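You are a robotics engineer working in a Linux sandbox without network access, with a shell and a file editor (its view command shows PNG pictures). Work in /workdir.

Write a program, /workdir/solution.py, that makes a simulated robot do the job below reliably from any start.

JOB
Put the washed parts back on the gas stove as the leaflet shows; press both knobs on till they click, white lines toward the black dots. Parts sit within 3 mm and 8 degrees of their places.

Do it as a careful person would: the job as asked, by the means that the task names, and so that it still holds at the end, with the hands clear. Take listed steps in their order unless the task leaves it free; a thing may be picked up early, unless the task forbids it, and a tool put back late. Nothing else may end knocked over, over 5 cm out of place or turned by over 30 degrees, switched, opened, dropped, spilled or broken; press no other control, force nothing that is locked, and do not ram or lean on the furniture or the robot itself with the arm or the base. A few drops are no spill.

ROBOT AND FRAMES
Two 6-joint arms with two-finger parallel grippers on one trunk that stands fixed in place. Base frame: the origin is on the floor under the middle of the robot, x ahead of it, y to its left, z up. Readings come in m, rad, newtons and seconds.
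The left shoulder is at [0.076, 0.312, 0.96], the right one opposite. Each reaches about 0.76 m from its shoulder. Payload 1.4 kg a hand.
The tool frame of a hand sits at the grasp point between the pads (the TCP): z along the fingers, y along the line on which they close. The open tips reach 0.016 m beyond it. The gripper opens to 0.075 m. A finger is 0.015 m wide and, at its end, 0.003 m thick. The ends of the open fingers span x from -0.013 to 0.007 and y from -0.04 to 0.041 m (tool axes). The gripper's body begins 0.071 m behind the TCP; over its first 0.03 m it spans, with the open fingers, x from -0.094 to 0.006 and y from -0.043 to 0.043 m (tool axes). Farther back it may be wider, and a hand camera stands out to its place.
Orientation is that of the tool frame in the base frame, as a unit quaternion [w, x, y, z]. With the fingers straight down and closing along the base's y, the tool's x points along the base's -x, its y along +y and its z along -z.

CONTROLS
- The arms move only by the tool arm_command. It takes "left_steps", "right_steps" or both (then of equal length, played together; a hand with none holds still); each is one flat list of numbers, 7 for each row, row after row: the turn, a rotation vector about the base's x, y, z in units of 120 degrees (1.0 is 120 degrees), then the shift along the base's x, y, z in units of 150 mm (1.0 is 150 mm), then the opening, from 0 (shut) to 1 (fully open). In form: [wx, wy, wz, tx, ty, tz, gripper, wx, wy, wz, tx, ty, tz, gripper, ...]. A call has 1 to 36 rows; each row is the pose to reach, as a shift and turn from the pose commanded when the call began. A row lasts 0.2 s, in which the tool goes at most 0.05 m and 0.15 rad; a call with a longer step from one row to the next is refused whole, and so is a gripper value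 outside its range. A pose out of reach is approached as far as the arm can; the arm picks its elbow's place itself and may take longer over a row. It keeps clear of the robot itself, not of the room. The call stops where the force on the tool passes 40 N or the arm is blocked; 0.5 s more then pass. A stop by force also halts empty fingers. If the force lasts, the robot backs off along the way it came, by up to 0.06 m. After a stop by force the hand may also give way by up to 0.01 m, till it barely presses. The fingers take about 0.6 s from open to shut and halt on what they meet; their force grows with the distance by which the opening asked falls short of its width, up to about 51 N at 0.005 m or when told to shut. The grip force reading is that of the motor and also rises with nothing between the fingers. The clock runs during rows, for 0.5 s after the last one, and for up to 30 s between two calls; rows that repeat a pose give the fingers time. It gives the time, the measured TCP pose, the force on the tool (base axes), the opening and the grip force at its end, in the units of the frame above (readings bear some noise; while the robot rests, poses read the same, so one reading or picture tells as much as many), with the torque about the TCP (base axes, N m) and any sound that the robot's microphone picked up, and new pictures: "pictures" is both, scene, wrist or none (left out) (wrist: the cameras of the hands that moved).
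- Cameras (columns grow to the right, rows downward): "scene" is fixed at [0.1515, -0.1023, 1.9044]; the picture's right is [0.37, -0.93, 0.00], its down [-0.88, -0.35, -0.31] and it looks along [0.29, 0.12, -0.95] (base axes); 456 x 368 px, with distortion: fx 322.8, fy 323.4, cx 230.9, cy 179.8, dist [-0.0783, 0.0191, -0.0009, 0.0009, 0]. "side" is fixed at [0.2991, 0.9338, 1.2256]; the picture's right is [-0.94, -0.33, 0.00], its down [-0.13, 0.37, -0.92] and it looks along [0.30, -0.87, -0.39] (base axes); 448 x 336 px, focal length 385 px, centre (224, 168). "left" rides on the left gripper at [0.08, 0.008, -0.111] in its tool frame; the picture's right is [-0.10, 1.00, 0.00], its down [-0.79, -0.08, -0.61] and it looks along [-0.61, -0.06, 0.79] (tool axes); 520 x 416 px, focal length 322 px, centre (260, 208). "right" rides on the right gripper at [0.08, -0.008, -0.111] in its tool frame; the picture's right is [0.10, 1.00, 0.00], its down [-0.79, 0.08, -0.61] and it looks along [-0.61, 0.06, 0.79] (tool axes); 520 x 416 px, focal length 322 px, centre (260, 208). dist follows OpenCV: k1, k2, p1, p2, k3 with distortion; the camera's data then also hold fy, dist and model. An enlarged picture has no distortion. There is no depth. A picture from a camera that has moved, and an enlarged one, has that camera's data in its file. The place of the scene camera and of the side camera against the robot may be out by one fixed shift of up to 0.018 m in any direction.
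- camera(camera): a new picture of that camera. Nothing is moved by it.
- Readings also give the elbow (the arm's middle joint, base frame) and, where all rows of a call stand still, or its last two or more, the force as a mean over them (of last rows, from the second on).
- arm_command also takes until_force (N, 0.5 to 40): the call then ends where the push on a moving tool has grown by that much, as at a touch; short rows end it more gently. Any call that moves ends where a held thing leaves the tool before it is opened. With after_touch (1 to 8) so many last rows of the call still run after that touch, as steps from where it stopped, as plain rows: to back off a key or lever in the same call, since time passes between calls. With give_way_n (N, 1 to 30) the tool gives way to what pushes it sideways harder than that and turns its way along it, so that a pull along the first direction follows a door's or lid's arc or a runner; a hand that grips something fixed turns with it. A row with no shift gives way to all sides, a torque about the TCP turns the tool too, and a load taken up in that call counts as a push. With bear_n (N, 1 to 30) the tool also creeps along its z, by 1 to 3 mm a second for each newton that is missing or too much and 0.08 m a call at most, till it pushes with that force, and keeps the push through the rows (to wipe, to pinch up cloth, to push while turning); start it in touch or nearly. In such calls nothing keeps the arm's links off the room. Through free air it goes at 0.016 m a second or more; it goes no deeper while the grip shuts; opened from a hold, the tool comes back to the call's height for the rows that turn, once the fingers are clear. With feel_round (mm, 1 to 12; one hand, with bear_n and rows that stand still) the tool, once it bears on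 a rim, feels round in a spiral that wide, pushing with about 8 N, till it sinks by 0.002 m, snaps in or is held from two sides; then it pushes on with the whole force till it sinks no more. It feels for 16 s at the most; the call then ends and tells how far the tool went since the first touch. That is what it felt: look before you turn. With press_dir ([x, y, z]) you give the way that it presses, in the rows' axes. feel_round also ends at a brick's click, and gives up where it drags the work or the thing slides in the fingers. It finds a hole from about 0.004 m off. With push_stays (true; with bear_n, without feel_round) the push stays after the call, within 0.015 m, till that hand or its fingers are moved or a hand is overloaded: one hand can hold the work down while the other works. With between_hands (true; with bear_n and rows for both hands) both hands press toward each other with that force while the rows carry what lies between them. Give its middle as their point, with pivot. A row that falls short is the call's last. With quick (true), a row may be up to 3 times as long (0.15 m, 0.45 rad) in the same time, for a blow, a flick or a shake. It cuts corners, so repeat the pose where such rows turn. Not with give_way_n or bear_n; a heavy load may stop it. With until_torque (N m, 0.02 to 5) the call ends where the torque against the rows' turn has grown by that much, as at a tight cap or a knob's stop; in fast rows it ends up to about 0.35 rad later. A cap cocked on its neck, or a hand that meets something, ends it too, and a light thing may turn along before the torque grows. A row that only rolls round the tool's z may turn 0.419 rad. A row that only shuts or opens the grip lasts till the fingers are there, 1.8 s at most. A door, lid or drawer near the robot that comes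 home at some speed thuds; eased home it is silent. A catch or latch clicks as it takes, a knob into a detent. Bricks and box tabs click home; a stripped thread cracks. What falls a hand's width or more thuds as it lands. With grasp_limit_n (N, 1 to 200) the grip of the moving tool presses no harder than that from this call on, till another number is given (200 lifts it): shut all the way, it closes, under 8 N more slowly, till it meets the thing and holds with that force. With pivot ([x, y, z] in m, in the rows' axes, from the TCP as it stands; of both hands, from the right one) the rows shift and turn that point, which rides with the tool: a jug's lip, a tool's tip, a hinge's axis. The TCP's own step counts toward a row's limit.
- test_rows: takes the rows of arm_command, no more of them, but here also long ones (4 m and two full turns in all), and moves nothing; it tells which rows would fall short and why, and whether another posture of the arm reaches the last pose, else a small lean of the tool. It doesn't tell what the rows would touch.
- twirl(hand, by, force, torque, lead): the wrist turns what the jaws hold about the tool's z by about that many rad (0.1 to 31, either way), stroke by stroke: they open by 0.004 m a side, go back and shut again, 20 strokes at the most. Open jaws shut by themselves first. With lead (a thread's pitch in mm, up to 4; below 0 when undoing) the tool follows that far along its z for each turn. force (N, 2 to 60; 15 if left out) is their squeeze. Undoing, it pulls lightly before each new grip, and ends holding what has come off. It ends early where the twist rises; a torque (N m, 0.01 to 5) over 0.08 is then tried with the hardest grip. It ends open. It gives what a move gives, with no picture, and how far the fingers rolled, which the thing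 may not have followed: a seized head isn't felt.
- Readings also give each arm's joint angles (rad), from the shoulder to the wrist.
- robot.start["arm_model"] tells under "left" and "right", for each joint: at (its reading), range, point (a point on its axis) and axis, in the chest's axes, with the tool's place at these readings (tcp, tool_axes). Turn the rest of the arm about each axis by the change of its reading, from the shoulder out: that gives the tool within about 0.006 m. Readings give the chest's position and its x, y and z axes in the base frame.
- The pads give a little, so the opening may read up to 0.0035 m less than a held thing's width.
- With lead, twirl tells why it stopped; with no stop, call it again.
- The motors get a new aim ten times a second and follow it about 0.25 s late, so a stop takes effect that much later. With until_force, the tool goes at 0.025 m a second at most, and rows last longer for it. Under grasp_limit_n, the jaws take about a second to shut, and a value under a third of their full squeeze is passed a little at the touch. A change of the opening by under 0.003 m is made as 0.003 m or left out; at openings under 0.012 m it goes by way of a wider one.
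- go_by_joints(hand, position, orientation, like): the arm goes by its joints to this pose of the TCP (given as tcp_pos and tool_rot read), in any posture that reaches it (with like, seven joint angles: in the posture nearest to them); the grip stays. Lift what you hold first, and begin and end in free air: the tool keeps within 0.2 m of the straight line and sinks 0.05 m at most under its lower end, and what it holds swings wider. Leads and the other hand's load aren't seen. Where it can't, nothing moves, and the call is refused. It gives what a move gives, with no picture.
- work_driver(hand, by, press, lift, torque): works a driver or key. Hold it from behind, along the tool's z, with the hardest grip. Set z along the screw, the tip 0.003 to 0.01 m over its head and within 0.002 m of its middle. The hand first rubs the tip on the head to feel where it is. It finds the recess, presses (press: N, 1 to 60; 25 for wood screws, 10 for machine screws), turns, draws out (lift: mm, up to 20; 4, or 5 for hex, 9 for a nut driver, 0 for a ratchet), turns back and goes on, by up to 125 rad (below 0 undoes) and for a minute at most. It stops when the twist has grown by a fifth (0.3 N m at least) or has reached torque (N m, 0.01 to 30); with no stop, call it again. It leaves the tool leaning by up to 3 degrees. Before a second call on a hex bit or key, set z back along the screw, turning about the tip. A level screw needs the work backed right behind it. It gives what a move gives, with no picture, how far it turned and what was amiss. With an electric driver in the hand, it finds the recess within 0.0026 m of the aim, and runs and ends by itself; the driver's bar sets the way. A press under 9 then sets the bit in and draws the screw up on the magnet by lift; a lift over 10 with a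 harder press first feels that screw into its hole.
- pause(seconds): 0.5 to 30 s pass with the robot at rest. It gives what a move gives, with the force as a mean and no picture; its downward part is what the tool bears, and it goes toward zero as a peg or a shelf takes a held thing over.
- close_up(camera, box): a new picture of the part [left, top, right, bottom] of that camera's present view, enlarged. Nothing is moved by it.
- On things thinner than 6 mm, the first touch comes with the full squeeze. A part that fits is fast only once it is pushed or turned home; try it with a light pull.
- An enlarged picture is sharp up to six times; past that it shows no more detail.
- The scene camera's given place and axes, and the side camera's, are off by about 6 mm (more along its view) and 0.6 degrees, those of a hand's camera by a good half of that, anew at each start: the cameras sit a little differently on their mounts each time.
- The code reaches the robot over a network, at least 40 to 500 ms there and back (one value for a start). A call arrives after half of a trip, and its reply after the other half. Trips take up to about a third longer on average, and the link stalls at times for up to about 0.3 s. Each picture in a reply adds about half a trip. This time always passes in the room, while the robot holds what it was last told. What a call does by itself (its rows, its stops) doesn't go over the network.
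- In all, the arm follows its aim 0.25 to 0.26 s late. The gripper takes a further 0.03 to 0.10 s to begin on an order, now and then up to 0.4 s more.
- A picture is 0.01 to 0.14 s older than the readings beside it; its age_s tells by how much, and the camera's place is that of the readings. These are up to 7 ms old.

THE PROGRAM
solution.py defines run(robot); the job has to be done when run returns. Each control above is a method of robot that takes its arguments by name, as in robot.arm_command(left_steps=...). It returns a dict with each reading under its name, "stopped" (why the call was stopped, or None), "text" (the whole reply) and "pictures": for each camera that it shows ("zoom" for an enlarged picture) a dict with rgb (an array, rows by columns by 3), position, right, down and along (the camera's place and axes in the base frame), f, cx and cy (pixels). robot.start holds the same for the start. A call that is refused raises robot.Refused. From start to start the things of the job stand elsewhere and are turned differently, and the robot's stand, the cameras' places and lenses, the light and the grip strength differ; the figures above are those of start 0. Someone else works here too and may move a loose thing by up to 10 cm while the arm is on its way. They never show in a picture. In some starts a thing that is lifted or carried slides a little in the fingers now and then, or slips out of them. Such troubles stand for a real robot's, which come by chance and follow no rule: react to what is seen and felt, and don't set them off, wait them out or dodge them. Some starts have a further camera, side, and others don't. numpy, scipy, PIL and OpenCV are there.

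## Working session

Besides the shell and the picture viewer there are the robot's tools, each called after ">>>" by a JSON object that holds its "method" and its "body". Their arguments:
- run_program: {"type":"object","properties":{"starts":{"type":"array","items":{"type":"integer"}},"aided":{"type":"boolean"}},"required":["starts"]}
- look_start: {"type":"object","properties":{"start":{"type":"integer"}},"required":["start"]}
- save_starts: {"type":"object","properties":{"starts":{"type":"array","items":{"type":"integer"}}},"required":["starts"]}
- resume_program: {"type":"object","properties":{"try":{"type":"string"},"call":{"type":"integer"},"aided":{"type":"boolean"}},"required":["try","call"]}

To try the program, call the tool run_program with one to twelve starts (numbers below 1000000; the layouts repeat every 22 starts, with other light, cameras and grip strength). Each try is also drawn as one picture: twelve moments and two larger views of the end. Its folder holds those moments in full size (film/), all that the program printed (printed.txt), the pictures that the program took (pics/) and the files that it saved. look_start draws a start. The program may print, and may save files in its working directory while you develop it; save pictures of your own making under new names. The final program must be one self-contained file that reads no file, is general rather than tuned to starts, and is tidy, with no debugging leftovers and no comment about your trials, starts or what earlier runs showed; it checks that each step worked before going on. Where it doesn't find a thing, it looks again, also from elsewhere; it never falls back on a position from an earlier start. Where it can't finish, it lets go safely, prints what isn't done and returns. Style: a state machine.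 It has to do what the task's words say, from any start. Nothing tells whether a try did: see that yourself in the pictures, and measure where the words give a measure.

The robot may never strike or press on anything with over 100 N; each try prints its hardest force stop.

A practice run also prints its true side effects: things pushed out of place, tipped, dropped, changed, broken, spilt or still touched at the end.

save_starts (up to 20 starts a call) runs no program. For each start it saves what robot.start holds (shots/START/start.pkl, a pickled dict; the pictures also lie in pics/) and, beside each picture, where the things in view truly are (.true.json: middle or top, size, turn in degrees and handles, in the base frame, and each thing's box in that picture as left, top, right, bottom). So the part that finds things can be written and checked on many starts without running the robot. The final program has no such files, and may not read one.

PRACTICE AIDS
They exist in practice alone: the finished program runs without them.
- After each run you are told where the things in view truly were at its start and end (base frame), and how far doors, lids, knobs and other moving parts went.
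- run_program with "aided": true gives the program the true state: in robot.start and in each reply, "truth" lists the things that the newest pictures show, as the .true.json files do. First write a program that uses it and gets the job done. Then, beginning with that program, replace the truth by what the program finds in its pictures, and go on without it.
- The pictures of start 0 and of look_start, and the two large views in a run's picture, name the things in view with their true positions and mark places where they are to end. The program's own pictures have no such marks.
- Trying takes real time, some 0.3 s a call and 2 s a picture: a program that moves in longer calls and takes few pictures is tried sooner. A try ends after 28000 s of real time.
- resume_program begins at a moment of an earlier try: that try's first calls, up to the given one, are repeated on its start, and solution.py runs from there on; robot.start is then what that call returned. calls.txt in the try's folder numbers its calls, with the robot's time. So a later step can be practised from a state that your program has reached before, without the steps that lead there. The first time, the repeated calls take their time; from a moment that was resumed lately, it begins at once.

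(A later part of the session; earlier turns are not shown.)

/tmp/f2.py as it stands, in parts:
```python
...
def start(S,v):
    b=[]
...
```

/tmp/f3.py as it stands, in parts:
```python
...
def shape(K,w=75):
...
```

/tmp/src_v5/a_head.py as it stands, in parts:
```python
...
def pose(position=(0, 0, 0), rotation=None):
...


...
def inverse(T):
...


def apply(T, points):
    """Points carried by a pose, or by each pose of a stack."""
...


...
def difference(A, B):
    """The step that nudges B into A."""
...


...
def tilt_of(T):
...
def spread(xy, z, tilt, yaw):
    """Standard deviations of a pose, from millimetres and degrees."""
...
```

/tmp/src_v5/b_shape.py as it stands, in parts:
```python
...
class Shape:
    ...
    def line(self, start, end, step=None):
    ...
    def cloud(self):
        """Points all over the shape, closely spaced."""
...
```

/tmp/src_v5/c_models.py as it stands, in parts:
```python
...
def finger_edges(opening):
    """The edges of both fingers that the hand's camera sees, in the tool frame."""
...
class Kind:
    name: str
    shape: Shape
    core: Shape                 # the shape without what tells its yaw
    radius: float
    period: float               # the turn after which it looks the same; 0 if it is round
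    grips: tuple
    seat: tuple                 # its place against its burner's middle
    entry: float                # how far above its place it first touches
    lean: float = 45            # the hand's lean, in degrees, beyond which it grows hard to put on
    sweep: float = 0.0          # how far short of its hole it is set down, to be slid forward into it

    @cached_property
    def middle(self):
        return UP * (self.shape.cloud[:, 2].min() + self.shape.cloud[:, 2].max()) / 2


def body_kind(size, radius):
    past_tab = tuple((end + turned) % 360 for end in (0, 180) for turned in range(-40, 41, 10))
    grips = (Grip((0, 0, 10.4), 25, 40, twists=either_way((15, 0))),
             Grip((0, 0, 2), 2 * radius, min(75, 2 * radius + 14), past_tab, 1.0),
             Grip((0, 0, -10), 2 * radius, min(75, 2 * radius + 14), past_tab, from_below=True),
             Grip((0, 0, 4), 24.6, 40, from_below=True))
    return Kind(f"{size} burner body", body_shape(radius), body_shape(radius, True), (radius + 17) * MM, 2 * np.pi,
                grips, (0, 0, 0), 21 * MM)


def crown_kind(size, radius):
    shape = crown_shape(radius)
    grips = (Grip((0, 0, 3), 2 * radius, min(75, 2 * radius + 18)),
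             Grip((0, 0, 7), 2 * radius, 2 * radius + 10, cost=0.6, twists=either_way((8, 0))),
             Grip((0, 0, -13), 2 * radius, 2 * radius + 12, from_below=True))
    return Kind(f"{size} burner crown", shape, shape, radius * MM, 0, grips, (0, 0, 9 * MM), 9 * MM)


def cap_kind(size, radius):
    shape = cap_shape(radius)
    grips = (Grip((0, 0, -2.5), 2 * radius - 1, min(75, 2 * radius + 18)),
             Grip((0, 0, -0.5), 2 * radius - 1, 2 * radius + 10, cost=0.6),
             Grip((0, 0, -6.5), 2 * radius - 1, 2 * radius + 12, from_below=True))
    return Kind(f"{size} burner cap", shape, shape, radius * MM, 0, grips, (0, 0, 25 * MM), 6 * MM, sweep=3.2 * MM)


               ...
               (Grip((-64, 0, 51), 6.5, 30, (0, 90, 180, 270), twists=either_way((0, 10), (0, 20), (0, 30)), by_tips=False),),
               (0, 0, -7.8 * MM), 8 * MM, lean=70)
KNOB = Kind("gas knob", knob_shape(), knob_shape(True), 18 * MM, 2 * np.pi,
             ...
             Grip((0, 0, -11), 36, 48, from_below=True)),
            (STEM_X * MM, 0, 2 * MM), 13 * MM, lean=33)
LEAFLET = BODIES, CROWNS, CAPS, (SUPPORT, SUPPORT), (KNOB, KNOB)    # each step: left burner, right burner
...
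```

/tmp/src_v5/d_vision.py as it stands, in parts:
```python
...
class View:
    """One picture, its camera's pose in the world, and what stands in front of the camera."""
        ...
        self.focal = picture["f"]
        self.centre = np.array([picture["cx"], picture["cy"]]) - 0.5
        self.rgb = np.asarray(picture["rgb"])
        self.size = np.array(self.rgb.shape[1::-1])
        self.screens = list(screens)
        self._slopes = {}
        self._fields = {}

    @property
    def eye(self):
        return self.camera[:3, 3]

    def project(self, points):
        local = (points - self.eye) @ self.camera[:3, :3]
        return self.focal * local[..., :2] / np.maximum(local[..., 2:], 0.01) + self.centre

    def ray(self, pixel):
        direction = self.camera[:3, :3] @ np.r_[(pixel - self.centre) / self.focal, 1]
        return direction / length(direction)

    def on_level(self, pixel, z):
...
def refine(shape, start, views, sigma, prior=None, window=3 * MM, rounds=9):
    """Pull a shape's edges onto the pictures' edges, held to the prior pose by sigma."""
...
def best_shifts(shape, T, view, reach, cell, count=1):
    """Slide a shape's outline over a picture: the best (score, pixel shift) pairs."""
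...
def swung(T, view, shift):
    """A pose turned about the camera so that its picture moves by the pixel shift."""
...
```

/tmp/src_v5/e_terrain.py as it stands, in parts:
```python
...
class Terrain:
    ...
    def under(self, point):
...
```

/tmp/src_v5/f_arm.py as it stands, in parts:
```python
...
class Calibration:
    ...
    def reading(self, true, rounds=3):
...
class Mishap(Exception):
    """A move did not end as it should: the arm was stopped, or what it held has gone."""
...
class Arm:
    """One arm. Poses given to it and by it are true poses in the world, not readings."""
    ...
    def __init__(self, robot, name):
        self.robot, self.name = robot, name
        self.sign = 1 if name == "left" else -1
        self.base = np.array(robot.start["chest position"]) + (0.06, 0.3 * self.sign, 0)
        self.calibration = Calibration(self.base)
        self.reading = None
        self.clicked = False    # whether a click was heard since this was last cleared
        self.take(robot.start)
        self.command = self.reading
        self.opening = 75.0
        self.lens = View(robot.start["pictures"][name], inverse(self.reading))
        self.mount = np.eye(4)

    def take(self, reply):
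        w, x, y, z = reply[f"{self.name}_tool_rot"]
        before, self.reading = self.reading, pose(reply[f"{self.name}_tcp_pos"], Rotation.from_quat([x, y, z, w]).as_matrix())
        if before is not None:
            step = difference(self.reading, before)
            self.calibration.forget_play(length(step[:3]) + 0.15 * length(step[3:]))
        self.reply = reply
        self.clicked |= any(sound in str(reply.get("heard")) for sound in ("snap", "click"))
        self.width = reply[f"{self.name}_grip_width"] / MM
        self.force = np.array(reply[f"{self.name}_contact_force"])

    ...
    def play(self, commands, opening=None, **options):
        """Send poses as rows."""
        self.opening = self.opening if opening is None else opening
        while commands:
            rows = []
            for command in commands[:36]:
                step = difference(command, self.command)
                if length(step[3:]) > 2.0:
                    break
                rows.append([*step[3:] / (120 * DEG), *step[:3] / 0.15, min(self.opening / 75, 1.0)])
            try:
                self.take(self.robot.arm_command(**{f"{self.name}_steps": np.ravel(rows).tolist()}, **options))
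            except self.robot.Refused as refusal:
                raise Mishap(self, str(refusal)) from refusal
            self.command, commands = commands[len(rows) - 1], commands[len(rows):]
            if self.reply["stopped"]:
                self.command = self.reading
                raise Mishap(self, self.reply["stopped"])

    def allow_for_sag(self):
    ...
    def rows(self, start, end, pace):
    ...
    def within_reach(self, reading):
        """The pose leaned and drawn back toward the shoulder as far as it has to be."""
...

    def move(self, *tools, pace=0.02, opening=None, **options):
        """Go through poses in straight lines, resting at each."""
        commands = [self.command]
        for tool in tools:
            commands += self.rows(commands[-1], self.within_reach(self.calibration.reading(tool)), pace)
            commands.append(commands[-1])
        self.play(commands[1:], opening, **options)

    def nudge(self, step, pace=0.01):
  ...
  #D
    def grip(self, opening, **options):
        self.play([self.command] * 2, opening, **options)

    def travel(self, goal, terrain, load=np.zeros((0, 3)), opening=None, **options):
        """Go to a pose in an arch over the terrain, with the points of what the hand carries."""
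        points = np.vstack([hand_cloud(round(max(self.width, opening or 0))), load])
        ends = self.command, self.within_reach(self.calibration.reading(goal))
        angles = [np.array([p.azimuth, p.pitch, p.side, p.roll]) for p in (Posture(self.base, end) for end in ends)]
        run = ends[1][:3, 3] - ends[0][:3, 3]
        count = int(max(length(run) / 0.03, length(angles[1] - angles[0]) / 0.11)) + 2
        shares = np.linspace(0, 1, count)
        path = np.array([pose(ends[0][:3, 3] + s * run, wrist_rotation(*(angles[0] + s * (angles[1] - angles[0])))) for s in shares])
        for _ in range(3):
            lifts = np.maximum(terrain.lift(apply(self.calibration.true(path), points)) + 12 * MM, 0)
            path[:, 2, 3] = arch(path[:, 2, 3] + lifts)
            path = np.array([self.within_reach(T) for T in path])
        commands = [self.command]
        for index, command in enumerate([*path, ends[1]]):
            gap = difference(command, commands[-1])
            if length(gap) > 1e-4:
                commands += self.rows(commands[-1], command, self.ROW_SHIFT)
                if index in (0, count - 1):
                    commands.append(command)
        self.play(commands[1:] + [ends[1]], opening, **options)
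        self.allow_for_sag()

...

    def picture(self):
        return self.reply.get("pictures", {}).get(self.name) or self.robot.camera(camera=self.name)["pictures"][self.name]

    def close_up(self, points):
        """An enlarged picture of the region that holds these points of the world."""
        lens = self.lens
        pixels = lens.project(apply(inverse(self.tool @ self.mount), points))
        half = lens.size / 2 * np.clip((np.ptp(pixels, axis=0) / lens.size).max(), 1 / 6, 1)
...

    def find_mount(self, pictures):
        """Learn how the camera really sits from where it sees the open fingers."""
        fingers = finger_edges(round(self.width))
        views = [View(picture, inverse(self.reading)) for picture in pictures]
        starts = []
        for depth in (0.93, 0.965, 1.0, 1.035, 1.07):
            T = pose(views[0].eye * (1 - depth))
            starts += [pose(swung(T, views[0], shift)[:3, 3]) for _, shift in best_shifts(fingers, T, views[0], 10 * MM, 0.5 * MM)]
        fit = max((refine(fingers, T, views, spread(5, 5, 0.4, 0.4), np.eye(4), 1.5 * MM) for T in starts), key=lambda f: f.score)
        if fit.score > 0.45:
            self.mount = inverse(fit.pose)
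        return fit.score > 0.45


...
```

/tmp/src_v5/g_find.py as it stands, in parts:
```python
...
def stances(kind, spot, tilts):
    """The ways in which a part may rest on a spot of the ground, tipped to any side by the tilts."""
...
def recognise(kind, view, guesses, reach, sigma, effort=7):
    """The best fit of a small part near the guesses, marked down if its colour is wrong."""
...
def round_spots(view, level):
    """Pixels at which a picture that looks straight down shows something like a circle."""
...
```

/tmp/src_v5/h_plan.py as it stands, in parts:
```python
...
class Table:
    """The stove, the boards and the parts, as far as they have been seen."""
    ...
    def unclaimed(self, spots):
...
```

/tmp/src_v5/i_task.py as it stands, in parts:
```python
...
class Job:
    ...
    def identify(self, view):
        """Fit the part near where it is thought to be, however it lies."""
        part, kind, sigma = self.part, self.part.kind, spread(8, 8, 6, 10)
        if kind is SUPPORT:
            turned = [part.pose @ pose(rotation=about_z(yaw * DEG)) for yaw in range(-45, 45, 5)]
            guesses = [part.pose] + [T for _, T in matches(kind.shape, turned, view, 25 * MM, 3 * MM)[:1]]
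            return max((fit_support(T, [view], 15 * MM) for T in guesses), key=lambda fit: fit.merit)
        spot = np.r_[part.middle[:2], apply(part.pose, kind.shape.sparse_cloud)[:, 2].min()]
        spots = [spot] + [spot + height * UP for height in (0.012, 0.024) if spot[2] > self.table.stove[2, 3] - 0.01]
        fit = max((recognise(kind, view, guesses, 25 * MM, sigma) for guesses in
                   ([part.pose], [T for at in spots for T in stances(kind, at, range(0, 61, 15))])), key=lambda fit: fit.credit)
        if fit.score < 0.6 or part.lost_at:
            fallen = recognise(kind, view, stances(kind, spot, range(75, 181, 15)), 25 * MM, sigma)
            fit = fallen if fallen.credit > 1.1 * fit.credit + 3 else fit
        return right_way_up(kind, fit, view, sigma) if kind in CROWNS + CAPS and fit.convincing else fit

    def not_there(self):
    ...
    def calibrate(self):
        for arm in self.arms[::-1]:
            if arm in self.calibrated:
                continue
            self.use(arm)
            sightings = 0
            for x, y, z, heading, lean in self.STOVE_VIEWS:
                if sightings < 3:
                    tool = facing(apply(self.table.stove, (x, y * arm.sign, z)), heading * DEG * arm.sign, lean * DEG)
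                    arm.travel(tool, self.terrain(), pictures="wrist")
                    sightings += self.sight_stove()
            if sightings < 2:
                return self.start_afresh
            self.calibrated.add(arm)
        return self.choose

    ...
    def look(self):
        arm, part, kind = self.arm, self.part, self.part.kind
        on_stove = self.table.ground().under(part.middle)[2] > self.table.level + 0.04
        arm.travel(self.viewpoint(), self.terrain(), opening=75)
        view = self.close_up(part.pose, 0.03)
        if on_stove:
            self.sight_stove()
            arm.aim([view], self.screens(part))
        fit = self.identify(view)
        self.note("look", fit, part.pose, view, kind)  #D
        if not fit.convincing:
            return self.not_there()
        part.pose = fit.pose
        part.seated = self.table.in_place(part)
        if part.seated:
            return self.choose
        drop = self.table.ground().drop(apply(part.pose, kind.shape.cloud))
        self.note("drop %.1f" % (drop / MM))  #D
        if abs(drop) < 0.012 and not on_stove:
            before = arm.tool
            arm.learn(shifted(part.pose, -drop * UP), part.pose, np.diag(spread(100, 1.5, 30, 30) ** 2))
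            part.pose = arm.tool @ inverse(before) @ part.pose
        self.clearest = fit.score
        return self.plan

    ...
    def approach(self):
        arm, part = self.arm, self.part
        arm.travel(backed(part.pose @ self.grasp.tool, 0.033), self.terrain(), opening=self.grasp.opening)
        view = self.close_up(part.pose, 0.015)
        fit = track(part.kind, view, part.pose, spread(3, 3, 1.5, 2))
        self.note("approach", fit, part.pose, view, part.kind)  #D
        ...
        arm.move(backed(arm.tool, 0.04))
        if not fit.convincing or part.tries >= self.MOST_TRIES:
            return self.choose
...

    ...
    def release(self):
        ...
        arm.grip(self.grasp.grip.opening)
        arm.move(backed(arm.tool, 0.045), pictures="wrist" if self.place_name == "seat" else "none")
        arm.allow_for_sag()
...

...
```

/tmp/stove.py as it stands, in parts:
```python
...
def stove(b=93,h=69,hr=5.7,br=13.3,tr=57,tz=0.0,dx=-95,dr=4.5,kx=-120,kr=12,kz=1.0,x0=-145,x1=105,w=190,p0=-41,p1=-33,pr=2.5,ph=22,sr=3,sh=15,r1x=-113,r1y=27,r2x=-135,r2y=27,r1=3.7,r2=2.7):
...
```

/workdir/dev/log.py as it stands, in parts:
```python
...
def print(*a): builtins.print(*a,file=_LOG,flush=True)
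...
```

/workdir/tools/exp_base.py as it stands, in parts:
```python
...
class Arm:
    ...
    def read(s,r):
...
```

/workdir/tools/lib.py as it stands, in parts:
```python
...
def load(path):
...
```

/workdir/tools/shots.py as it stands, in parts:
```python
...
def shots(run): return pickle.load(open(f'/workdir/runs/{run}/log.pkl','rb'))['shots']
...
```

```bash
cd /workdir && ls runs | tr '\n' ' ' && cat /tmp/fs.py | head -30 && cat tools/dev.py | head -40 && cat tools/pick.py
```

```text
003_start0 004_start12 005_start0 006_start0 007_start0 008_start0 008_start12 008_start2 008_start8 009_start0 010_start1 011_start1 011_start10 011_start11 011_start12 011_start13 011_start14 011_start2 011_start21 011_start4 011_start5 011_start7 011_start9 012_start0 012_start4 013_start0 013_start4 013_start5 014_start0 014_start10 014_start14 014_start4 015_start0 015_start13 015_start15 015_start16 015_start17 015_start18 015_start19 015_start2 015_start3 015_start5 015_start6 015_start8 016_start20 016_start22 016_start23 016_start26 016_start27 016_start29 016_start30 016_start31 016_start32 016_start33 016_start34 016_start43 017_start22 017_start24 017_start25 017_start26 017_start27 017_start28 017_start32 017_start35 017_start36 017_start37 017_start38 017_start5 018_start22 019_start22 exec(open('/workdir/tools/shots.py').read().split("if __name__")[0])
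def ov(o):
    v=View.__new__(View); v.rgb=cv2.imdecode(o['png'],1).astype(np.float32); v.focal=o['focal']; v.centre=o['centre']; v.camera=v.reported=o['camera']
    v.size=np.array(v.rgb.shape[1::-1]); v._slopes={}; v._fields={}; v.screens=[]; return v
for d in sorted(glob.glob('/workdir/runs/01[56]_start*')):
    L=pickle.load(open(d+'/log.pkl','rb')); snaps=[pickle.loads(s) for s in L['snaps']]; st=snaps[-1]['table']['stove']; out=[]
    for o in L['overviews']:
        v=ov(o); sn=[x for x in snaps if x['n']<o['n']][-1]
        if sn['table']: v.screens=[(p.kind.shape,x['pose'],1.5*MM) for p,x in zip(Table(st,[]).parts,sn['table']['parts']) if x['seated']]
        t=time.time(); f=follow_stove(st,v); e=difference(f.pose,st)/spread(1,1,1,1); out.append(f'{f.score:.2f}({e[0]:.1f},{e[1]:.1f},{e[5]:.1f})')
    print(d.split('start')[1],*out,'%.2fs'%(time.time()-t))
import sys,os,glob,pickle,json,time
sys.path.insert(0,'/workdir/tools')
for _f in sorted(glob.glob('/workdir/src/*.py')): exec(compile(open(_f).read(),_f,'exec'))
from lib import load
from mont import mont
np.set_printoptions(precision=4,suppress=True,linewidth=200)
def draw(view,items,scale=1.0,gain=1.0,crop=None):
    im=cv2.resize(np.clip(255*(view.rgb[:,:,::-1]/255.)**(1/gain),0,255).astype(np.uint8),None,fx=scale,fy=scale,interpolation=cv2.INTER_CUBIC)
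    allp=[]
    for k,(shape,T) in enumerate(items):
        P,t=view.visible_edges(shape,T)
        if len(P)==0: continue
        px,n=view.trace(T,P,t); allp.append(px)
        for p in px: cv2.circle(im,tuple(np.round(((p+0.5)*scale-0.5)*8).astype(int)),7,[(0,255,0),(255,0,255),(255,255,0),(0,128,255)][k%4],-1,cv2.LINE_AA,3)
    if crop and allp:
        px=allp[0]*scale; c=(px.min(0)+px.max(0))/2; h=max((px.max(0)-px.min(0)).max()*0.65,20)
        M=np.array([[crop/2/h,0,crop/2-c[0]*crop/2/h],[0,crop/2/h,crop/2-c[1]*crop/2/h]])
        im=cv2.warpAffine(im,M,(crop,crop))
    return im
def bundle(build,par,free,obs,sig=None,iters=6,window=1.0,verbose=True):
    """obs: list of [views,T]; refine the shape's parameters and all poses"""
    par=dict(par); sig=spread(20,20,10,10) if sig is None else sig
    for it in range(iters):
        shape=build(**par); H=np.zeros((len(free),)*2); g=np.zeros(len(free)); sc=[]
        alts=[build(**(par|{k:par[k]+1e-4})) for k in free]
        for o in obs:
            f=refine(shape,o[1],o[0],sig,window=window*MM,rounds=5); o[1]=T=f.pose; sc.append(f.score)
            A=np.zeros((6+len(free),)*2); b=np.zeros(6+len(free))
            for view in o[0]:
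                eye=apply(inverse(T),view.eye)
                def raw(s):
                    h=s.hides; s.hides=lambda p,e,margin=0: np.zeros(len(p),bool); r=s.edges(eye); s.hides=h; return r
                P,t=raw(shape); keep=~shape.hides(P,eye,-0.12*MM); W=apply(T,P); keep&=view.inside(view.project(W))&((W-view.eye)@view.camera[:3,2]>0.03)
                for scr,pl,m in view.screens: keep&=~scr.hides(apply(inverse(pl),W),apply(inverse(pl),view.eye),m)
                if keep.sum()<8: continue
                px,n=view.trace(T,P[keep],t[keep]); s=view.scale(W[keep].mean(0))
                off,fa=view.nearest_edges(px,n,max(2.0,window*MM*s*(1 if it<iters-2 else 0.5)))
                J=[]
                for k in range(6):
                    e=np.zeros(6); e[k]=1e-6; J.append(np.sum((view.project(apply(nudged(T,e),P[keep]))-px)*n,1)/1e-6)
"""usage: pick.py SCALE RUN:lo-hi[:what] ... overlays of several runs in one picture"""
exec(open('/workdir/tools/shots.py').read().split("if __name__")[0])
sc=float(sys.argv[1]); ims=[];labs=[]
for a in sys.argv[2:]:
    run,rng,*w=a.split(':'); lo,hi=(list(map(int,rng.split('-')))*2)[:2]
    for s in shots(run):
        if lo<=s['n']<=hi and (s['what']!='stove' if not w else s['what'].startswith(w[0])):
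            v=shotview(s); items=[(KINDS[s['kind']].shape,s['pose'])] if s['pose'] is not None and s['kind'] else [(STOVE,s['stove'])]
            ims.append(draw(v,items,sc,1.4)); labs.append(f"{run.split('start')[1]} #{s['n']} {s['what']}")
mont(ims,min(len(ims),int(1900/(520*sc))),labels=labs)
```

```bash
cd /workdir && cat > /tmp/lk.py <<'E'
import glob,re,collections,numpy as np
D=collections.defaultdict(list)
for f in sorted(glob.glob('runs/01[5-9]_*/log.txt')):
    part=None;L=open(f).read().split('\n')
    for i,l in enumerate(L):
        if l.startswith('=='): part=l[3:].split(' of ')[0]
        m=re.match(r'\s+#(\d+) (look|second look|approach) s([\d.]+) m(-?\d+) \[(.*)\] tilt(\d+)',l)
        if m:
            d=re.search(r'drop (-?[\d.]+)',L[i+1]); off=[float(x) for x in m[5].split()]
            D[part,m[2]].append((float(m[3]),int(m[4]),int(m[6]),float(d[1]) if d else None,round(np.hypot(*off[:2])),f[5:-8],int(m[1])))
for k in sorted(D):
    if k[1]=='approach': continue
    v=sorted(D[k],key=lambda r:r[1]); print(k,len(v),'median',v[len(v)//2][:2],'drop range',np.percentile([r[3] for r in v if r[3] is not None] or [0],[0,5,50,95,100]).round(1),'off',np.percentile([r[4] for r in v],[50,95,100]))
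    for r in v[:5 if 'large burner body' not in k[0] else 20]: print('   ',r)
E
python /tmp/lk.py
```

```text
('gas knob', 'look') 82 median (0.72, 98) drop range [-4.2 -3.3 -0.7  2.1 10. ] off [ 2.  6. 32.]
    (0.09, -24, 150, None, 32, '015_start0', 371)
    (0.54, 48, 33, -1.8, 2, '017_start27', 327)
    (0.54, 50, 20, 10.0, 6, '015_start15', 448)
    (0.54, 51, 33, -1.2, 2, '016_start27', 352)
    (0.57, 55, 28, -1.0, 6, '017_start27', 339)
('large burner body', 'look') 70 median (0.63, 176) drop range [-7.6 -2.1  0.2 13.5 44.6] off [ 3.   46.55 59.  ]
    (0.19, -37, 154, None, 47, '017_start22', 24)
    (0.2, -34, 176, None, 12, '017_start22', 126)
    (0.21, -26, 134, None, 29, '017_start22', 39)
    (0.37, -16, 47, None, 55, '017_start36', 22)
    (0.21, -13, 52, None, 40, '017_start22', 111)
    (0.25, -12, 55, None, 4, '017_start22', 69)
    (0.25, -9, 50, None, 53, '017_start36', 36)
    (0.33, -9, 150, None, 16, '017_start36', 64)
    (0.29, -6, 28, None, 32, '017_start36', 50)
    (0.27, 1, 7, None, 35, '017_start22', 186)
    (0.29, 5, 45, None, 25, '017_start36', 78)
    (0.34, 12, 44, None, 44, '017_start22', 54)
    (0.55, 13, 14, None, 34, '017_start22', 141)
    (0.39, 21, 24, None, 13, '017_start22', 156)
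    (0.42, 25, 10, None, 36, '017_start22', 96)
    (0.45, 33, 8, 44.6, 17, '017_start22', 84)
    (0.51, 40, 10, 27.0, 59, '017_start22', 171)
    (0.41, 46, 97, None, 30, '016_start22', 25)
    (0.59, 46, 17, -7.6, 5, '017_start36', 92)
    (0.51, 101, 0, -0.3, 2, '015_start18', 48)
('large burner cap', 'look') 44 median (0.69, 87) drop range [-13.   -3.6   0.4   4.5  18.1] off [ 2.    6.55 31.  ]
    (0.19, -16, 79, None, 31, '015_start8', 182)
    (0.35, 9, 5, None, 1, '016_start26', 209)
    (0.53, 51, 0, 4.5, 1, '017_start37', 222)
    (0.59, 60, 0, -0.1, 1, '016_start34', 152)
    (0.6, 67, 0, -0.3, 2, '016_start27', 167)
('large burner cap', 'second look') 2 median (0.72, 91) drop range [0. 0. 0. 0. 0.] off [4.5  7.65 8.  ]
    (0.63, 58, 3, None, 8, '016_start22', 155)
    (0.72, 91, 1, None, 1, '016_start33', 152)
('large burner crown', 'look') 35 median (0.7, 148) drop range [-2.  -1.   0.5  4.4  7.8] off [2. 4. 8.]
    (0.59, 89, 18, 0.7, 1, '016_start27', 106)
    (0.6, 89, 18, 0.5, 1, '017_start27', 103)
    (0.61, 96, 16, -0.3, 0, '017_start24', 90)
    (0.63, 98, 19, 1.0, 1, '015_start17', 103)
    (0.64, 103, 18, -0.2, 8, '016_start29', 106)
('pan support', 'look') 80 median (0.71, 495) drop range [-3.4 -3.1 -1.1  1.1  6.1] off [ 2.  6. 38.]
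    (0.27, -28, 2, None, 35, '016_start32', 268)
    (0.28, -18, 4, None, 38, '015_start15', 363)
    (0.53, 276, 4, -2.5, 5, '017_start5', 204)
    (0.53, 293, 4, -1.1, 2, '017_start27', 224)
    (0.54, 294, 4, -2.4, 3, '015_start5', 289)
('pan support', 'second look') 1 median (0.25, -47) drop range [0. 0. 0. 0. 0.] off [22. 22. 22.]
    (0.25, -47, 11, None, 22, '016_start32', 265)
('small burner body', 'look') 36 median (0.71, 185) drop range [-3.8 -3.3  0.4  3.   7.1] off [1.   3.25 4.  ]
    (0.58, 129, 0, -0.5, 1, '016_start20', 74)
    (0.6, 142, 0, 0.2, 1, '015_start16', 52)
    (0.64, 152, 1, 2.2, 3, '017_start35', 100)
    (0.63, 153, 1, 1.5, 1, '015_start8', 53)
    (0.63, 155, 1, 1.9, 1, '016_start34', 75)
('small burner cap', 'look') 40 median (0.83, 86) drop range [-4.4 -0.1  1.5  4.6 18.8] off [2.  4.1 7. ]
    (0.51, 31, 0, 1.3, 2, '015_start16', 205)
    (0.69, 38, 0, 18.8, 4, '016_start27', 562)
    (0.71, 59, 0, None, 6, '016_start27', 599)
    (0.71, 64, 29, -4.4, 2, '015_start2', 199)
    (0.71, 64, 1, 1.3, 2, '017_start38', 211)
('small burner crown', 'look') 53 median (0.77, 143) drop range [-5.4 -2.7 -0.7  1.1  1.5] off [ 2.  5. 42.]
    (0.25, 5, 68, None, 42, '016_start29', 142)
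    (0.73, 81, 27, -2.5, 5, '015_start2', 127)
    (0.7, 85, 0, -1.4, 31, '015_start16', 110)
    (0.7, 95, 0, -2.2, 3, '015_start8', 117)
    (0.72, 101, 0, -1.3, 2, '017_start27', 133)
```

```bash
cd /workdir && sed -n 1,40p runs/017_start36/log.txt | cut -c1-150; grep -n "guessed\|large burner body" runs/017_start36/log.txt | head -30; cat /tmp/loc1.py; cat /tmp/sur.py | head -30
```

```text
#0 wake
#0 survey
  #13 stove in scene s0.67 m755
  found small burner crown of the right burner s0.72 m136 t0 [-19. 474. -70.]
  found pan support of the left burner s0.64 m616 t1 [ 43. 333. -57.]
  found gas knob of the left burner s0.58 m68 t10 [-67. 303. -54.]
  found large burner cap of the left burner s0.96 m126 t16 [-155.  284.  -48.]
  found small burner body of the right burner s0.70 m174 t3 [ -68. -281.  -40.]
  found pan support of the right burner s0.69 m681 t5 [ 124. -380.  -65.]
  found small burner cap of the right burner s0.89 m86 t20 [-221. -398.  -60.]
  found large burner crown of the left burner s0.88 m228 t1 [ -62. -423.  -61.]
  found gas knob of the right burner s0.66 m59 t18 [-170. -474.  -65.]
  guessed large burner body of the left burner [-70. 385. -36.]
#13 calibrate
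  #14 stove z1 s0.73 m583 [-6.3 10.6 -15.3 1.6 1.0 -0.9]
  #15 stove z1 s0.73 m449 [-0.3 0.2 -0.8 0.2 0.1 -0.1]
  #16 stove z3 s0.73 m536 [1.7 -2.3 1.2 0.1 -0.2 -0.2]
  #18 stove z3 s0.74 m588 [-1.2 15.4 -18.9 0.9 0.3 3.6]
  #19 stove z2 s0.71 m420 [-3.0 -0.5 1.1 0.1 -0.0 0.1]
  #20 stove z5 s0.71 m503 [2.2 1.1 1.4 -0.2 -0.5 0.4]
#20 choose
== large burner body of the left burner left t70
#20 look
  #22 look s0.37 m-16 [-19.3 -51.9 34.6 25.7 42.0 58.4] tilt47
#22 survey
  #34 stove followed s0.66 m754 [0.0 -0.0 -0.0 -0.0 -0.0 -0.0]
  found small burner crown of the right burner s0.71 m136 t0 [-19. 474. -70.]
  found pan support of the left burner s0.64 m615 t1 [ 43. 333. -57.]
  found gas knob of the left burner s0.64 m80 t3 [-67. 304. -57.]
  found large burner cap of the left burner s0.96 m125 t17 [-155.  284.  -48.]
  found small burner body of the right burner s0.70 m174 t3 [ -68. -281.  -40.]
  found pan support of the right burner s0.69 m680 t5 [ 124. -380.  -65.]
  found small burner cap of the right burner s0.91 m85 t21 [-220. -398.  -60.]
  found large burner crown of the left burner s0.88 m228 t1 [ -62. -423.  -61.]
  found gas knob of the right burner s0.66 m59 t18 [-170. -474.  -64.]
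  guessed large burner body of the left burner [-70. 385. -36.]
#34 calibrate
#34 choose
== large burner body of the left burner left t90
#34 look
13:  guessed large burner body of the left burner [-70. 385. -36.]
22:== large burner body of the left burner left t70
36:  guessed large burner body of the left burner [-70. 385. -36.]
39:== large burner body of the left burner left t90
53:  guessed large burner body of the left burner [ 42. 333. -36.]
56:== large burner body of the left burner left t136
70:  guessed large burner body of the left burner [ 42. 333. -36.]
73:== large burner body of the left burner left t185
87:  guessed large burner body of the left burner [ 126. -380.  -49.]
90:== large burner body of the left burner right t234
104:  guessed large burner body of the left burner [ 126. -380.  -49.]
107:== large burner body of the left burner right t284
123:  guessed large burner body of the left burner [-197.  489.  -49.]
126:== large burner body of the left burner left t337
152:== large burner body of the left burner left t415
exec(open('/workdir/tools/dev.py').read())
import builtins
_p=print
for st in map(int,sys.argv[1:]):
    L=pickle.load(open(f'runs/011_start{st}/log.pkl','rb')); t0=time.time(); v=mosaic(L['tiles'])
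    S=find_stove(v); tb=Table(S.pose,[f.pose for f in find_boards(v,S.pose) if f.score>0.3])
    out=[]; print=lambda *a: out.append(a[0])
    tb.locate(v); print=_p
    off=L['off'].copy(); off[2]=S.pose[2,3]-0.81
    row=[]
    for p,o in zip(tb.parts,range(10)):
        if p.pose is None: row.append(p.name+' NONE'); continue
        c=[np.array(t['centre'])+off for t in L['truth'] if t['name']==p.kind.name]
        d=min((centre_of(p.kind,p.pose)-x for x in c),key=length)
        row.append(f"{length(d[:2])/MM:.0f}/{d[2]/MM:.0f}")
    print(st,f's{S.score:.2f}',len(tb.boards),' '.join(row),[o for o in out if 'guess' in o],'min m',min(int(o.split(' m')[-1].split()[0]) for o in out if 'found' in o),round(time.time()-t0))
exec(open('/workdir/tools/shots.py').read().split("if __name__")[0])
out=[];bias={}
for d in sorted(glob.glob('/workdir/runs/01[56]_start*')):
    L=pickle.load(open(d+'/log.pkl','rb')); snaps=[pickle.loads(s) for s in L['snaps']]
    for s in L['shots']:
        if s['what']=='placed':
            ray=s['pose'][:3,3]-s['camera'][:3,3]; ray/=length(ray); f=ray*(1,1,0); f/=length(f); e=(s['pose'][:3,3]-s['ref'][:3,3])/MM
            bias.setdefault(s['kind'],[]).append((e@f,e@np.cross(UP,f),e[2]))
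        if s['what']!='stove': continue
        sn=[x for x in snaps if x['n']<s['n']][-1]
        if sn['state'] not in('align','check'): continue
        a=sn['arms'][sn['arm']]; cal=Calibration(a['base']); cal.__dict__.update(a['cal']); tool=cal.true(a['reading'])
        v=shotview(s); v.screens+=[(KINDS[p.kind.name].shape,T,1.5*MM) for p,T in zip(Table(s['stove'],[]).parts,s['others']) if T is not None]
        f=refine(STOVE,s['stove'],[v],spread(20,20,4,4),window=2*MM,rounds=4)
        carry=lever(s['stove'][:3,3]-tool[:3,3]); S=carry@cal.covariance(a['reading'])@carry.T+f.covariance+np.diag(spread(.2,.2,.05,.05)**2)
        e=difference(s['pose'],s['stove']); out.append((d.split('runs/')[1],s['n'],f.merit,f.score,e@np.linalg.solve(S,e),length(e[:3])/MM,(v.eye[2]-s['stove'][2,3])/MM))
pickle.dump(out,open('/tmp/sur.pkl','wb'))
A=np.array([o[2:] for o in out]); 
for lo,hi in((-99,20),(20,35),(35,50),(50,70),(70,100),(100,300)):
    k=(A[:,4]>=lo)&(A[:,4]<hi)
    if k.any(): print('eye',lo,hi,k.sum(),'surprise',np.percentile(A[k,2],[50,90,99,100]).round(),'merit',np.percentile(A[k,0],[0,10,50]).round())
for o in out:
    if o[4]>45 and o[0] not in('016_start27','015_start5'): print(o[0],o[1],np.round(o[2:],1))
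for k,v in bias.items(): v=np.array(v); print(k,len(v),'fwd/side/z mean',v.mean(0).round(2),'sd',v.std(0).round(2),'min fwd',v[:,0].min().round(1),'max',v[:,0].max().round(1))
```

```bash
cd /workdir && cat > /tmp/ovl.py <<'E'
exec(open('/workdir/tools/shots.py').read().split("if __name__")[0])
def ov(o):
    v=View.__new__(View); v.rgb=cv2.imdecode(o['png'],1).astype(np.float32); v.focal=o['focal']; v.centre=o['centre']; v.camera=v.reported=o['camera']
    v.size=np.array(v.rgb.shape[1::-1]); v._slopes={}; v._fields={}; v.screens=[]; return v
def runlog(run):
    L=pickle.load(open(f'/workdir/runs/{run}/log.pkl','rb')); return L,[pickle.loads(s) for s in L['snaps']]
E
cat > /tmp/a.py <<'E'
exec(open('/tmp/ovl.py').read())
L,sn=runlog('017_start36'); v=ov(L['overviews'][0])
cv2.imwrite('/workdir/view/m.png',cv2.resize(v.rgb[:,:,::-1],None,fx=1.5,fy=1.5,interpolation=cv2.INTER_CUBIC))
E
rm -f view/m.png; python /tmp/a.py; ls view/m.png
```

```text
view/m.png[ WARN:0@0.431] global loadsave.cpp:1063 imwrite_ Unsupported depth image for selected encoder is fallbacked to CV_8U.
```

View /workdir/view/m.png

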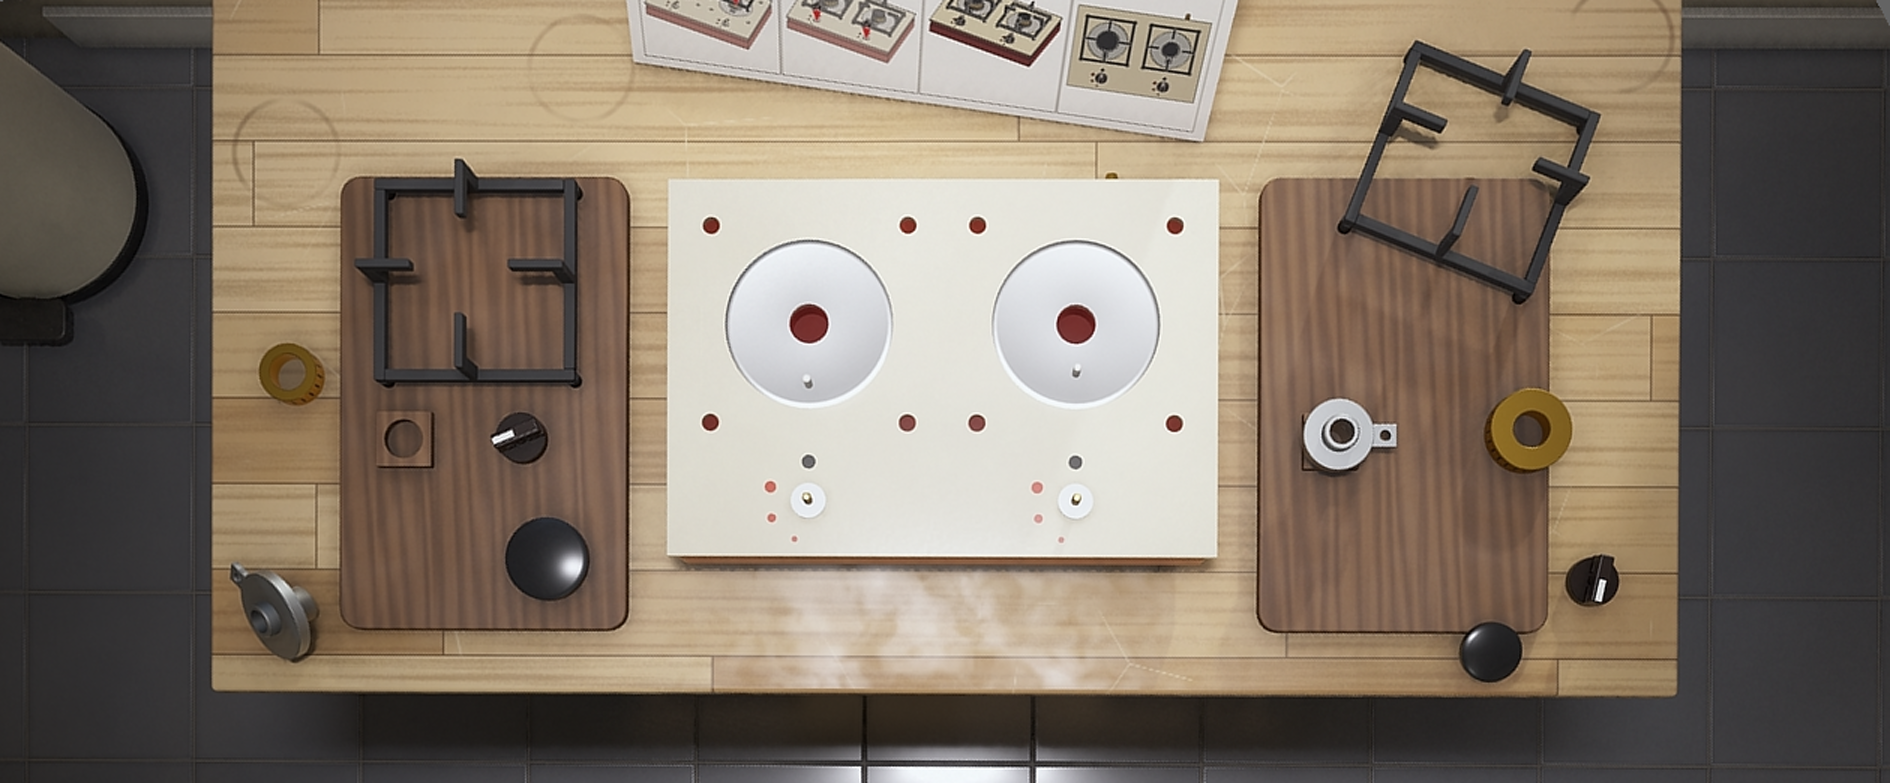

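```bash
cd /workdir && cat > /tmp/a.py <<'E'
exec(open('/tmp/ovl.py').read())
L,sn=runlog('017_start36'); view=ov(L['overviews'][0])
d=[s for s in sn if s['table']][0]['table']; tb=Table(d['stove'],d['boards'])
for p,x in zip(tb.parts,d['parts']): p.__dict__.update(x)
tb.parts[0].pose=None
ground=tb.ground()
def on_ground(pixel):
    floor = ground.under(view.on_level(pixel, tb.level + 0.03))[2]
    return view.on_level(pixel, floor + 0.018) - 0.018 * UP
def beside_stove(spot):
    x, y, _ = apply(inverse(tb.stove), spot)
    return -0.27 < x < 0.24 and abs(y) < 0.57 and (abs(y) > 0.2 or x < -0.15)
R=[s for s in map(on_ground,round_spots(view,tb.level+0.026)) if beside_stove(s)]
print(len(R)); R=tb.unclaimed(R[:30]); kind=BODIES[0]
for s in R:
    out=[]
    for tilts,reach,eff in(((0,25,50),10,2),(range(0,61,15),20,4),(range(0,181,20),20,5)):
        t=time.time(); f=recognise(kind,view,stances(kind,s,tilts),reach*MM,spread(5,2,6,10),eff); out.append(f's{f.score:.2f} m{f.merit:4.0f} t{tilt_of(f.pose)/DEG:3.0f} {time.time()-t:.1f}s')
    print(((s-tb.stove[:3,3])/MM).round(),*out,sep=' | ')
E
python /tmp/a.py
```

```text
469
[-70. 385. -57.] | s0.25 m -18 t 46 0.4s | s0.29 m  -9 t 66 0.7s | s0.32 m  11 t141 0.9s
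[-197.  489.  -70.] | s0.31 m -14 t 18 0.4s | s0.57 m 136 t 47 0.7s | s0.57 m 136 t 47 1.0s
[ 77. 287. -57.] | s0.23 m -28 t  8 0.4s | s0.32 m   8 t 57 0.7s | s0.39 m  38 t105 0.9s
[-188.  244.  -57.] | s0.23 m -46 t 52 0.4s | s0.24 m -14 t 63 0.7s | s0.44 m  22 t102 1.1s
[ 100. -335.  -61.] | s0.27 m -24 t 28 0.4s | s0.24 m -26 t 13 0.7s | s0.45 m  47 t 96 1.0s
[ 181. -353.  -70.] | s0.35 m  -2 t 49 0.4s | s0.31 m  -7 t 49 0.7s | s0.32 m   5 t 88 0.9s
[-236.  515.  -70.] | s0.18 m -64 t 46 0.4s | s0.57 m  18 t 65 0.8s | s0.54 m  11 t115 1.0s
[  85. -400.  -61.] | s0.27 m -22 t 34 0.5s | s0.28 m -21 t 25 0.7s | s0.27 m   2 t130 0.9s
[-213.  470.  -70.] | s0.31 m -14 t 18 0.5s | s0.57 m 136 t 47 0.7s | s0.57 m 136 t 47 1.1s
[  13. -522.  -70.] | s0.13 m -49 t 51 0.4s | s0.37 m  21 t 65 0.7s | s0.37 m  21 t 65 1.2s
[ 10. 212. -70.] | s0.22 m -34 t 53 0.5s | s0.63 m  59 t 79 0.9s | s0.63 m  58 t 79 1.6s
[-196. -239.  -61.] | s0.26 m -30 t 29 0.6s | s0.26 m -29 t 29 0.8s | s0.32 m   4 t 98 1.0s
[-239. -431.  -70.] | s0.20 m -40 t 61 0.4s | s0.23 m -27 t 74 0.8s | s0.30 m  14 t 77 1.0s
[ -4. 370. -57.] | s0.25 m -31 t 32 0.5s | s0.36 m  27 t 73 0.8s | s0.30 m   4 t100 1.0s
[-241. -517.  -70.] | s0.51 m   8 t 65 0.4s | s0.36 m  18 t 65 0.6s | s0.36 m  18 t 65 0.9s
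[  69. -214.  -70.] | s0.22 m -33 t 54 0.4s | s0.25 m -26 t 51 0.6s | s0.37 m  32 t 74 0.9s
[ 71. 212. -70.] | s0.19 m -33 t 63 0.4s | s0.44 m  51 t 80 0.7s | s0.42 m  51 t 80 1.0s
[ 82. 373. -57.] | s0.27 m -26 t 56 0.4s | s0.36 m  34 t 74 0.6s | s0.36 m  34 t 74 0.9s
[  92. -348.  -61.] | s0.26 m -31 t 23 0.4s | s0.25 m -34 t 10 0.7s | s0.33 m  10 t101 0.9s
[ 147. -444.  -70.] | s0.32 m  -3 t 55 0.4s | s0.32 m  11 t 69 0.7s | s0.48 m  49 t 77 1.3s
```

```bash
cd /workdir && cat > /tmp/a.py <<'E'
import glob,re,collections,numpy as np
D=collections.defaultdict(list)
for f in sorted(glob.glob('runs/01[5-7]_*/log.txt')):
    for l in open(f):
        m=re.match(r'\s+found (.*) of the .* s([\d.]+) m(\d+) t(\d+)',l)
        if m: D[m[1]].append((int(m[3]),float(m[2]),int(m[4]),f[5:-8]))
for k,v in D.items():
    v=sorted(set(v)); print(k,len(v),'median',v[len(v)//2][0],v[:4])
E
python /tmp/a.py; grep -n "guessed" runs/01[5-7]_*/log.txt | grep -v "017_start22\|017_start36" | cut -c1-140
```

```text
large burner body 39 median 205 [(123, 0.56, 3, '015_start19'), (133, 0.58, 46, '016_start34'), (162, 0.65, 2, '017_start35'), (166, 0.61, 2, '017_start35')]
pan support 117 median 682 [(399, 0.61, 1, '015_start8'), (472, 0.58, 5, '016_start20'), (522, 0.62, 6, '015_start8'), (539, 0.65, 5, '015_start16')]
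gas knob 119 median 71 [(47, 0.54, 9, '016_start26'), (48, 0.5, 27, '016_start43'), (48, 0.54, 8, '016_start26'), (49, 0.5, 16, '017_start38')]
large burner cap 52 median 120 [(84, 0.75, 16, '016_start26'), (84, 0.76, 17, '016_start26'), (97, 0.73, 11, '016_start20'), (98, 0.73, 11, '016_start20')]
small burner crown 47 median 150 [(103, 0.69, 28, '017_start35'), (103, 0.7, 28, '017_start35'), (110, 0.69, 27, '017_start24'), (115, 0.73, 26, '015_start2')]
small burner body 38 median 163 [(147, 0.63, 2, '017_start24'), (149, 0.64, 1, '016_start33'), (149, 0.64, 2, '016_start34'), (151, 0.64, 1, '015_start8')]
small burner cap 50 median 87 [(60, 0.68, 29, '016_start34'), (68, 0.73, 27, '015_start2'), (68, 0.81, 22, '015_start5'), (68, 0.81, 22, '017_start5')]
large burner crown 44 median 197 [(130, 0.7, 18, '017_start24'), (130, 0.76, 14, '015_start5'), (131, 0.75, 14, '017_start5'), (141, 0.7, 11, '016_start29')]
```

```bash
cd /workdir && cp -r src /tmp/src_v5b && python - <<'E'
import re
def sub(f,a,b,n=1):
    s=open(f).read(); assert s.count(a)==n,(f,a,s.count(a)); open(f,'w').write(s.replace(a,b))
c='src/c_models.py'
sub(c,"""    entry: float                # how far above its place it first touches
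""","""    entry: float                # how far above its place it first touches
    least_merit: float          # what a fit has to reach to be more than chance
""")
sub(c,"grips, (0, 0, 0), 21 * MM)","grips, (0, 0, 0), 21 * MM, 65)")
sub(c,"(0, 0, 9 * MM), 9 * MM)","(0, 0, 9 * MM), 9 * MM, 50)")
sub(c,"6 * MM, sweep=3.2 * MM)","6 * MM, 26, sweep=3.2 * MM)")
sub(c,"8 * MM, lean=70)","8 * MM, 140, lean=70)")
sub(c,"13 * MM, lean=33)","13 * MM, 30, lean=33)")
sub(c,"""self.shape.cloud[:, 2].max()) / 2
""","""self.shape.cloud[:, 2].max()) / 2

    def shown_by(self, fit):
        return fit.score > 0.43 and fit.merit > self.least_merit
""")
d='src/d_vision.py'
sub(d,"""    @property
    def convincing(self):
        return self.score > 0.43 and self.merit > 18

""","")
f='src/f_arm.py'
sub(f,"""        self.clicked = False    # whether a click was heard since this was last cleared
""","""        self.clicked = False    # whether a click was heard since this was last cleared
        self.swaying = False
""")
sub(f,"""        self.opening = self.opening if opening is None else opening
        while commands:""","""        self.opening = self.opening if opening is None else opening
        self.swaying = True
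        while commands:""")
sub(f,"""    def picture(self):
        return self.reply.get("pictures", {}).get(self.name) or self.robot.camera(camera=self.name)["pictures"][self.name]

    def close_up(self, points):
        \"\"\"An enlarged picture of the region that holds these points of the world.\"\"\"
        lens = self.lens
""","""    def steady(self):
        \"\"\"Let the soft arm come to rest, so that its camera is where the readings put it.\"\"\"
        if self.swaying:
            self.take(self.robot.pause(seconds=1.3))
            self.swaying = False

    def picture(self):
        self.steady()
        return self.robot.camera(camera=self.name)["pictures"][self.name]

    def close_up(self, points):
        \"\"\"An enlarged picture of the region that holds these points of the world.\"\"\"
        self.steady()
        lens = self.lens
""")
sub(f,"""        self.reply = reply
        self.clicked""","""        self.clicked""")
sub(f,"""                self.take(self.robot.arm_command(**{f"{self.name}_steps": np.ravel(rows).tolist()}, **options))
            except self.robot.Refused as refusal:
                raise Mishap(self, str(refusal)) from refusal
            self.command, commands = commands[len(rows) - 1], commands[len(rows):]
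            if self.reply["stopped"]:
                self.command = self.reading
                raise Mishap(self, self.reply["stopped"])
""","""                reply = self.robot.arm_command(**{f"{self.name}_steps": np.ravel(rows).tolist()}, **options)
            except self.robot.Refused as refusal:
                raise Mishap(self, str(refusal)) from refusal
            self.take(reply)
            self.command, commands = commands[len(rows) - 1], commands[len(rows):]
            if reply["stopped"]:
                self.command = self.reading
                raise Mishap(self, reply["stopped"])
""")
sub(f,"""    def grip(self, opening, **options):
        self.play([self.command] * 2, opening, **options)""","""    def grip(self, opening):
        self.play([self.command] * 2, opening)""")
sub(f,"load=np.zeros((0, 3)), opening=None, **options):","load=np.zeros((0, 3)), opening=None):")
sub(f,"self.play(commands[1:] + [ends[1]], opening, **options)","self.play(commands[1:] + [ends[1]], opening)")
sub(f,"""    def move(self, *tools, pace=0.02, opening=None, **options):
        \"\"\"Go through poses in straight lines, resting at each.\"\"\"
        commands = [self.command]
        for tool in tools:
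            commands += self.rows(commands[-1], self.within_reach(self.calibration.reading(tool)), pace)
            commands.append(commands[-1])
        self.play(commands[1:], opening, **options)
""","""    def move(self, tool, pace=0.02, **options):
        \"\"\"Go to a pose in a straight line.\"\"\"
        commands = self.rows(self.command, self.within_reach(self.calibration.reading(tool)), pace)
        self.play(commands + commands[-1:], **options)
""")
sub(f,"""    def find_mount(self, pictures):
        \"\"\"Learn how the camera really sits from where it sees the open fingers.\"\"\"
        fingers = finger_edges(round(self.width))
        views = [View(picture, inverse(self.reading)) for picture in pictures]
        starts = []
        for depth in (0.93, 0.965, 1.0, 1.035, 1.07):
            T = pose(views[0].eye * (1 - depth))
            starts += [pose(swung(T, views[0], shift)[:3, 3]) for _, shift in best_shifts(fingers, T, views[0], 10 * MM, 0.5 * MM)]
        fit = max((refine(fingers, T, views, spread(5, 5, 0.4, 0.4), np.eye(4), 1.5 * MM) for T in starts), key=lambda f: f.score)
        if fit.score > 0.45:
            self.mount = inverse(fit.pose)
        return fit.score > 0.45
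""","""    def find_mount(self):
        \"\"\"Learn how the camera really sits from where it sees the open fingers; true if it does see them.\"\"\"
        fingers = finger_edges(round(self.width))
        view = View(self.picture(), inverse(self.reading))
        starts = []
        for depth in (0.93, 0.965, 1.0, 1.035, 1.07):
            T = pose(view.eye * (1 - depth))
            starts += [pose(swung(T, view, shift)[:3, 3]) for _, shift in best_shifts(fingers, T, view, 10 * MM, 0.5 * MM)]
        fit = max((refine(fingers, T, [view], spread(5, 5, 0.4, 0.4), np.eye(4), 1.5 * MM) for T in starts), key=lambda f: f.score)
        print(f"  mount {self.name} s{fit.score:.2f}", (difference(fit.pose, np.eye(4)) / spread(1, 1, 1, 1)).round(1))  #D
        if fit.score > 0.45:
            self.mount = inverse(fit.pose)
        return fit.score > 0.45
""")
i='src/i_task.py'
sub(i,', pictures="wrist")',')',3)
sub(i,', pictures="wrist" if self.place_name == "seat" else "none")',')')
sub(i,"and fit.convincing else fit","and kind.shown_by(fit) else fit")
sub(i,"""        if not fit.convincing:
            return self.not_there()""","""        if not kind.shown_by(fit):
            return self.not_there()""")
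sub(i,"if not fit.convincing or part.tries","if not part.kind.shown_by(fit) or part.tries")
E
cat > /tmp/a.py <<'E'
exec(open('/workdir/tools/dev.py').read())
class R: pass
sc=[]
for st in range(40):
    r=R(); r.start=pickle.load(open(f'shots/{st}/start.pkl','rb'))
    for n in('left','right'):
        a=Arm(r,n); a.picture=lambda: r.start['pictures'][n]
        import io,contextlib
        b=io.StringIO()
        with contextlib.redirect_stdout(b): a.find_mount()
        sc.append((float(b.getvalue().split(' s')[1].split()[0]),st,n))
print(sorted(sc)[:6])
E
python /tmp/a.py
```

```text
[(0.64, 27, 'left'), (0.66, 37, 'left'), (0.68, 2, 'left'), (0.7, 10, 'left'), (0.72, 11, 'left'), (0.72, 13, 'left')]
```

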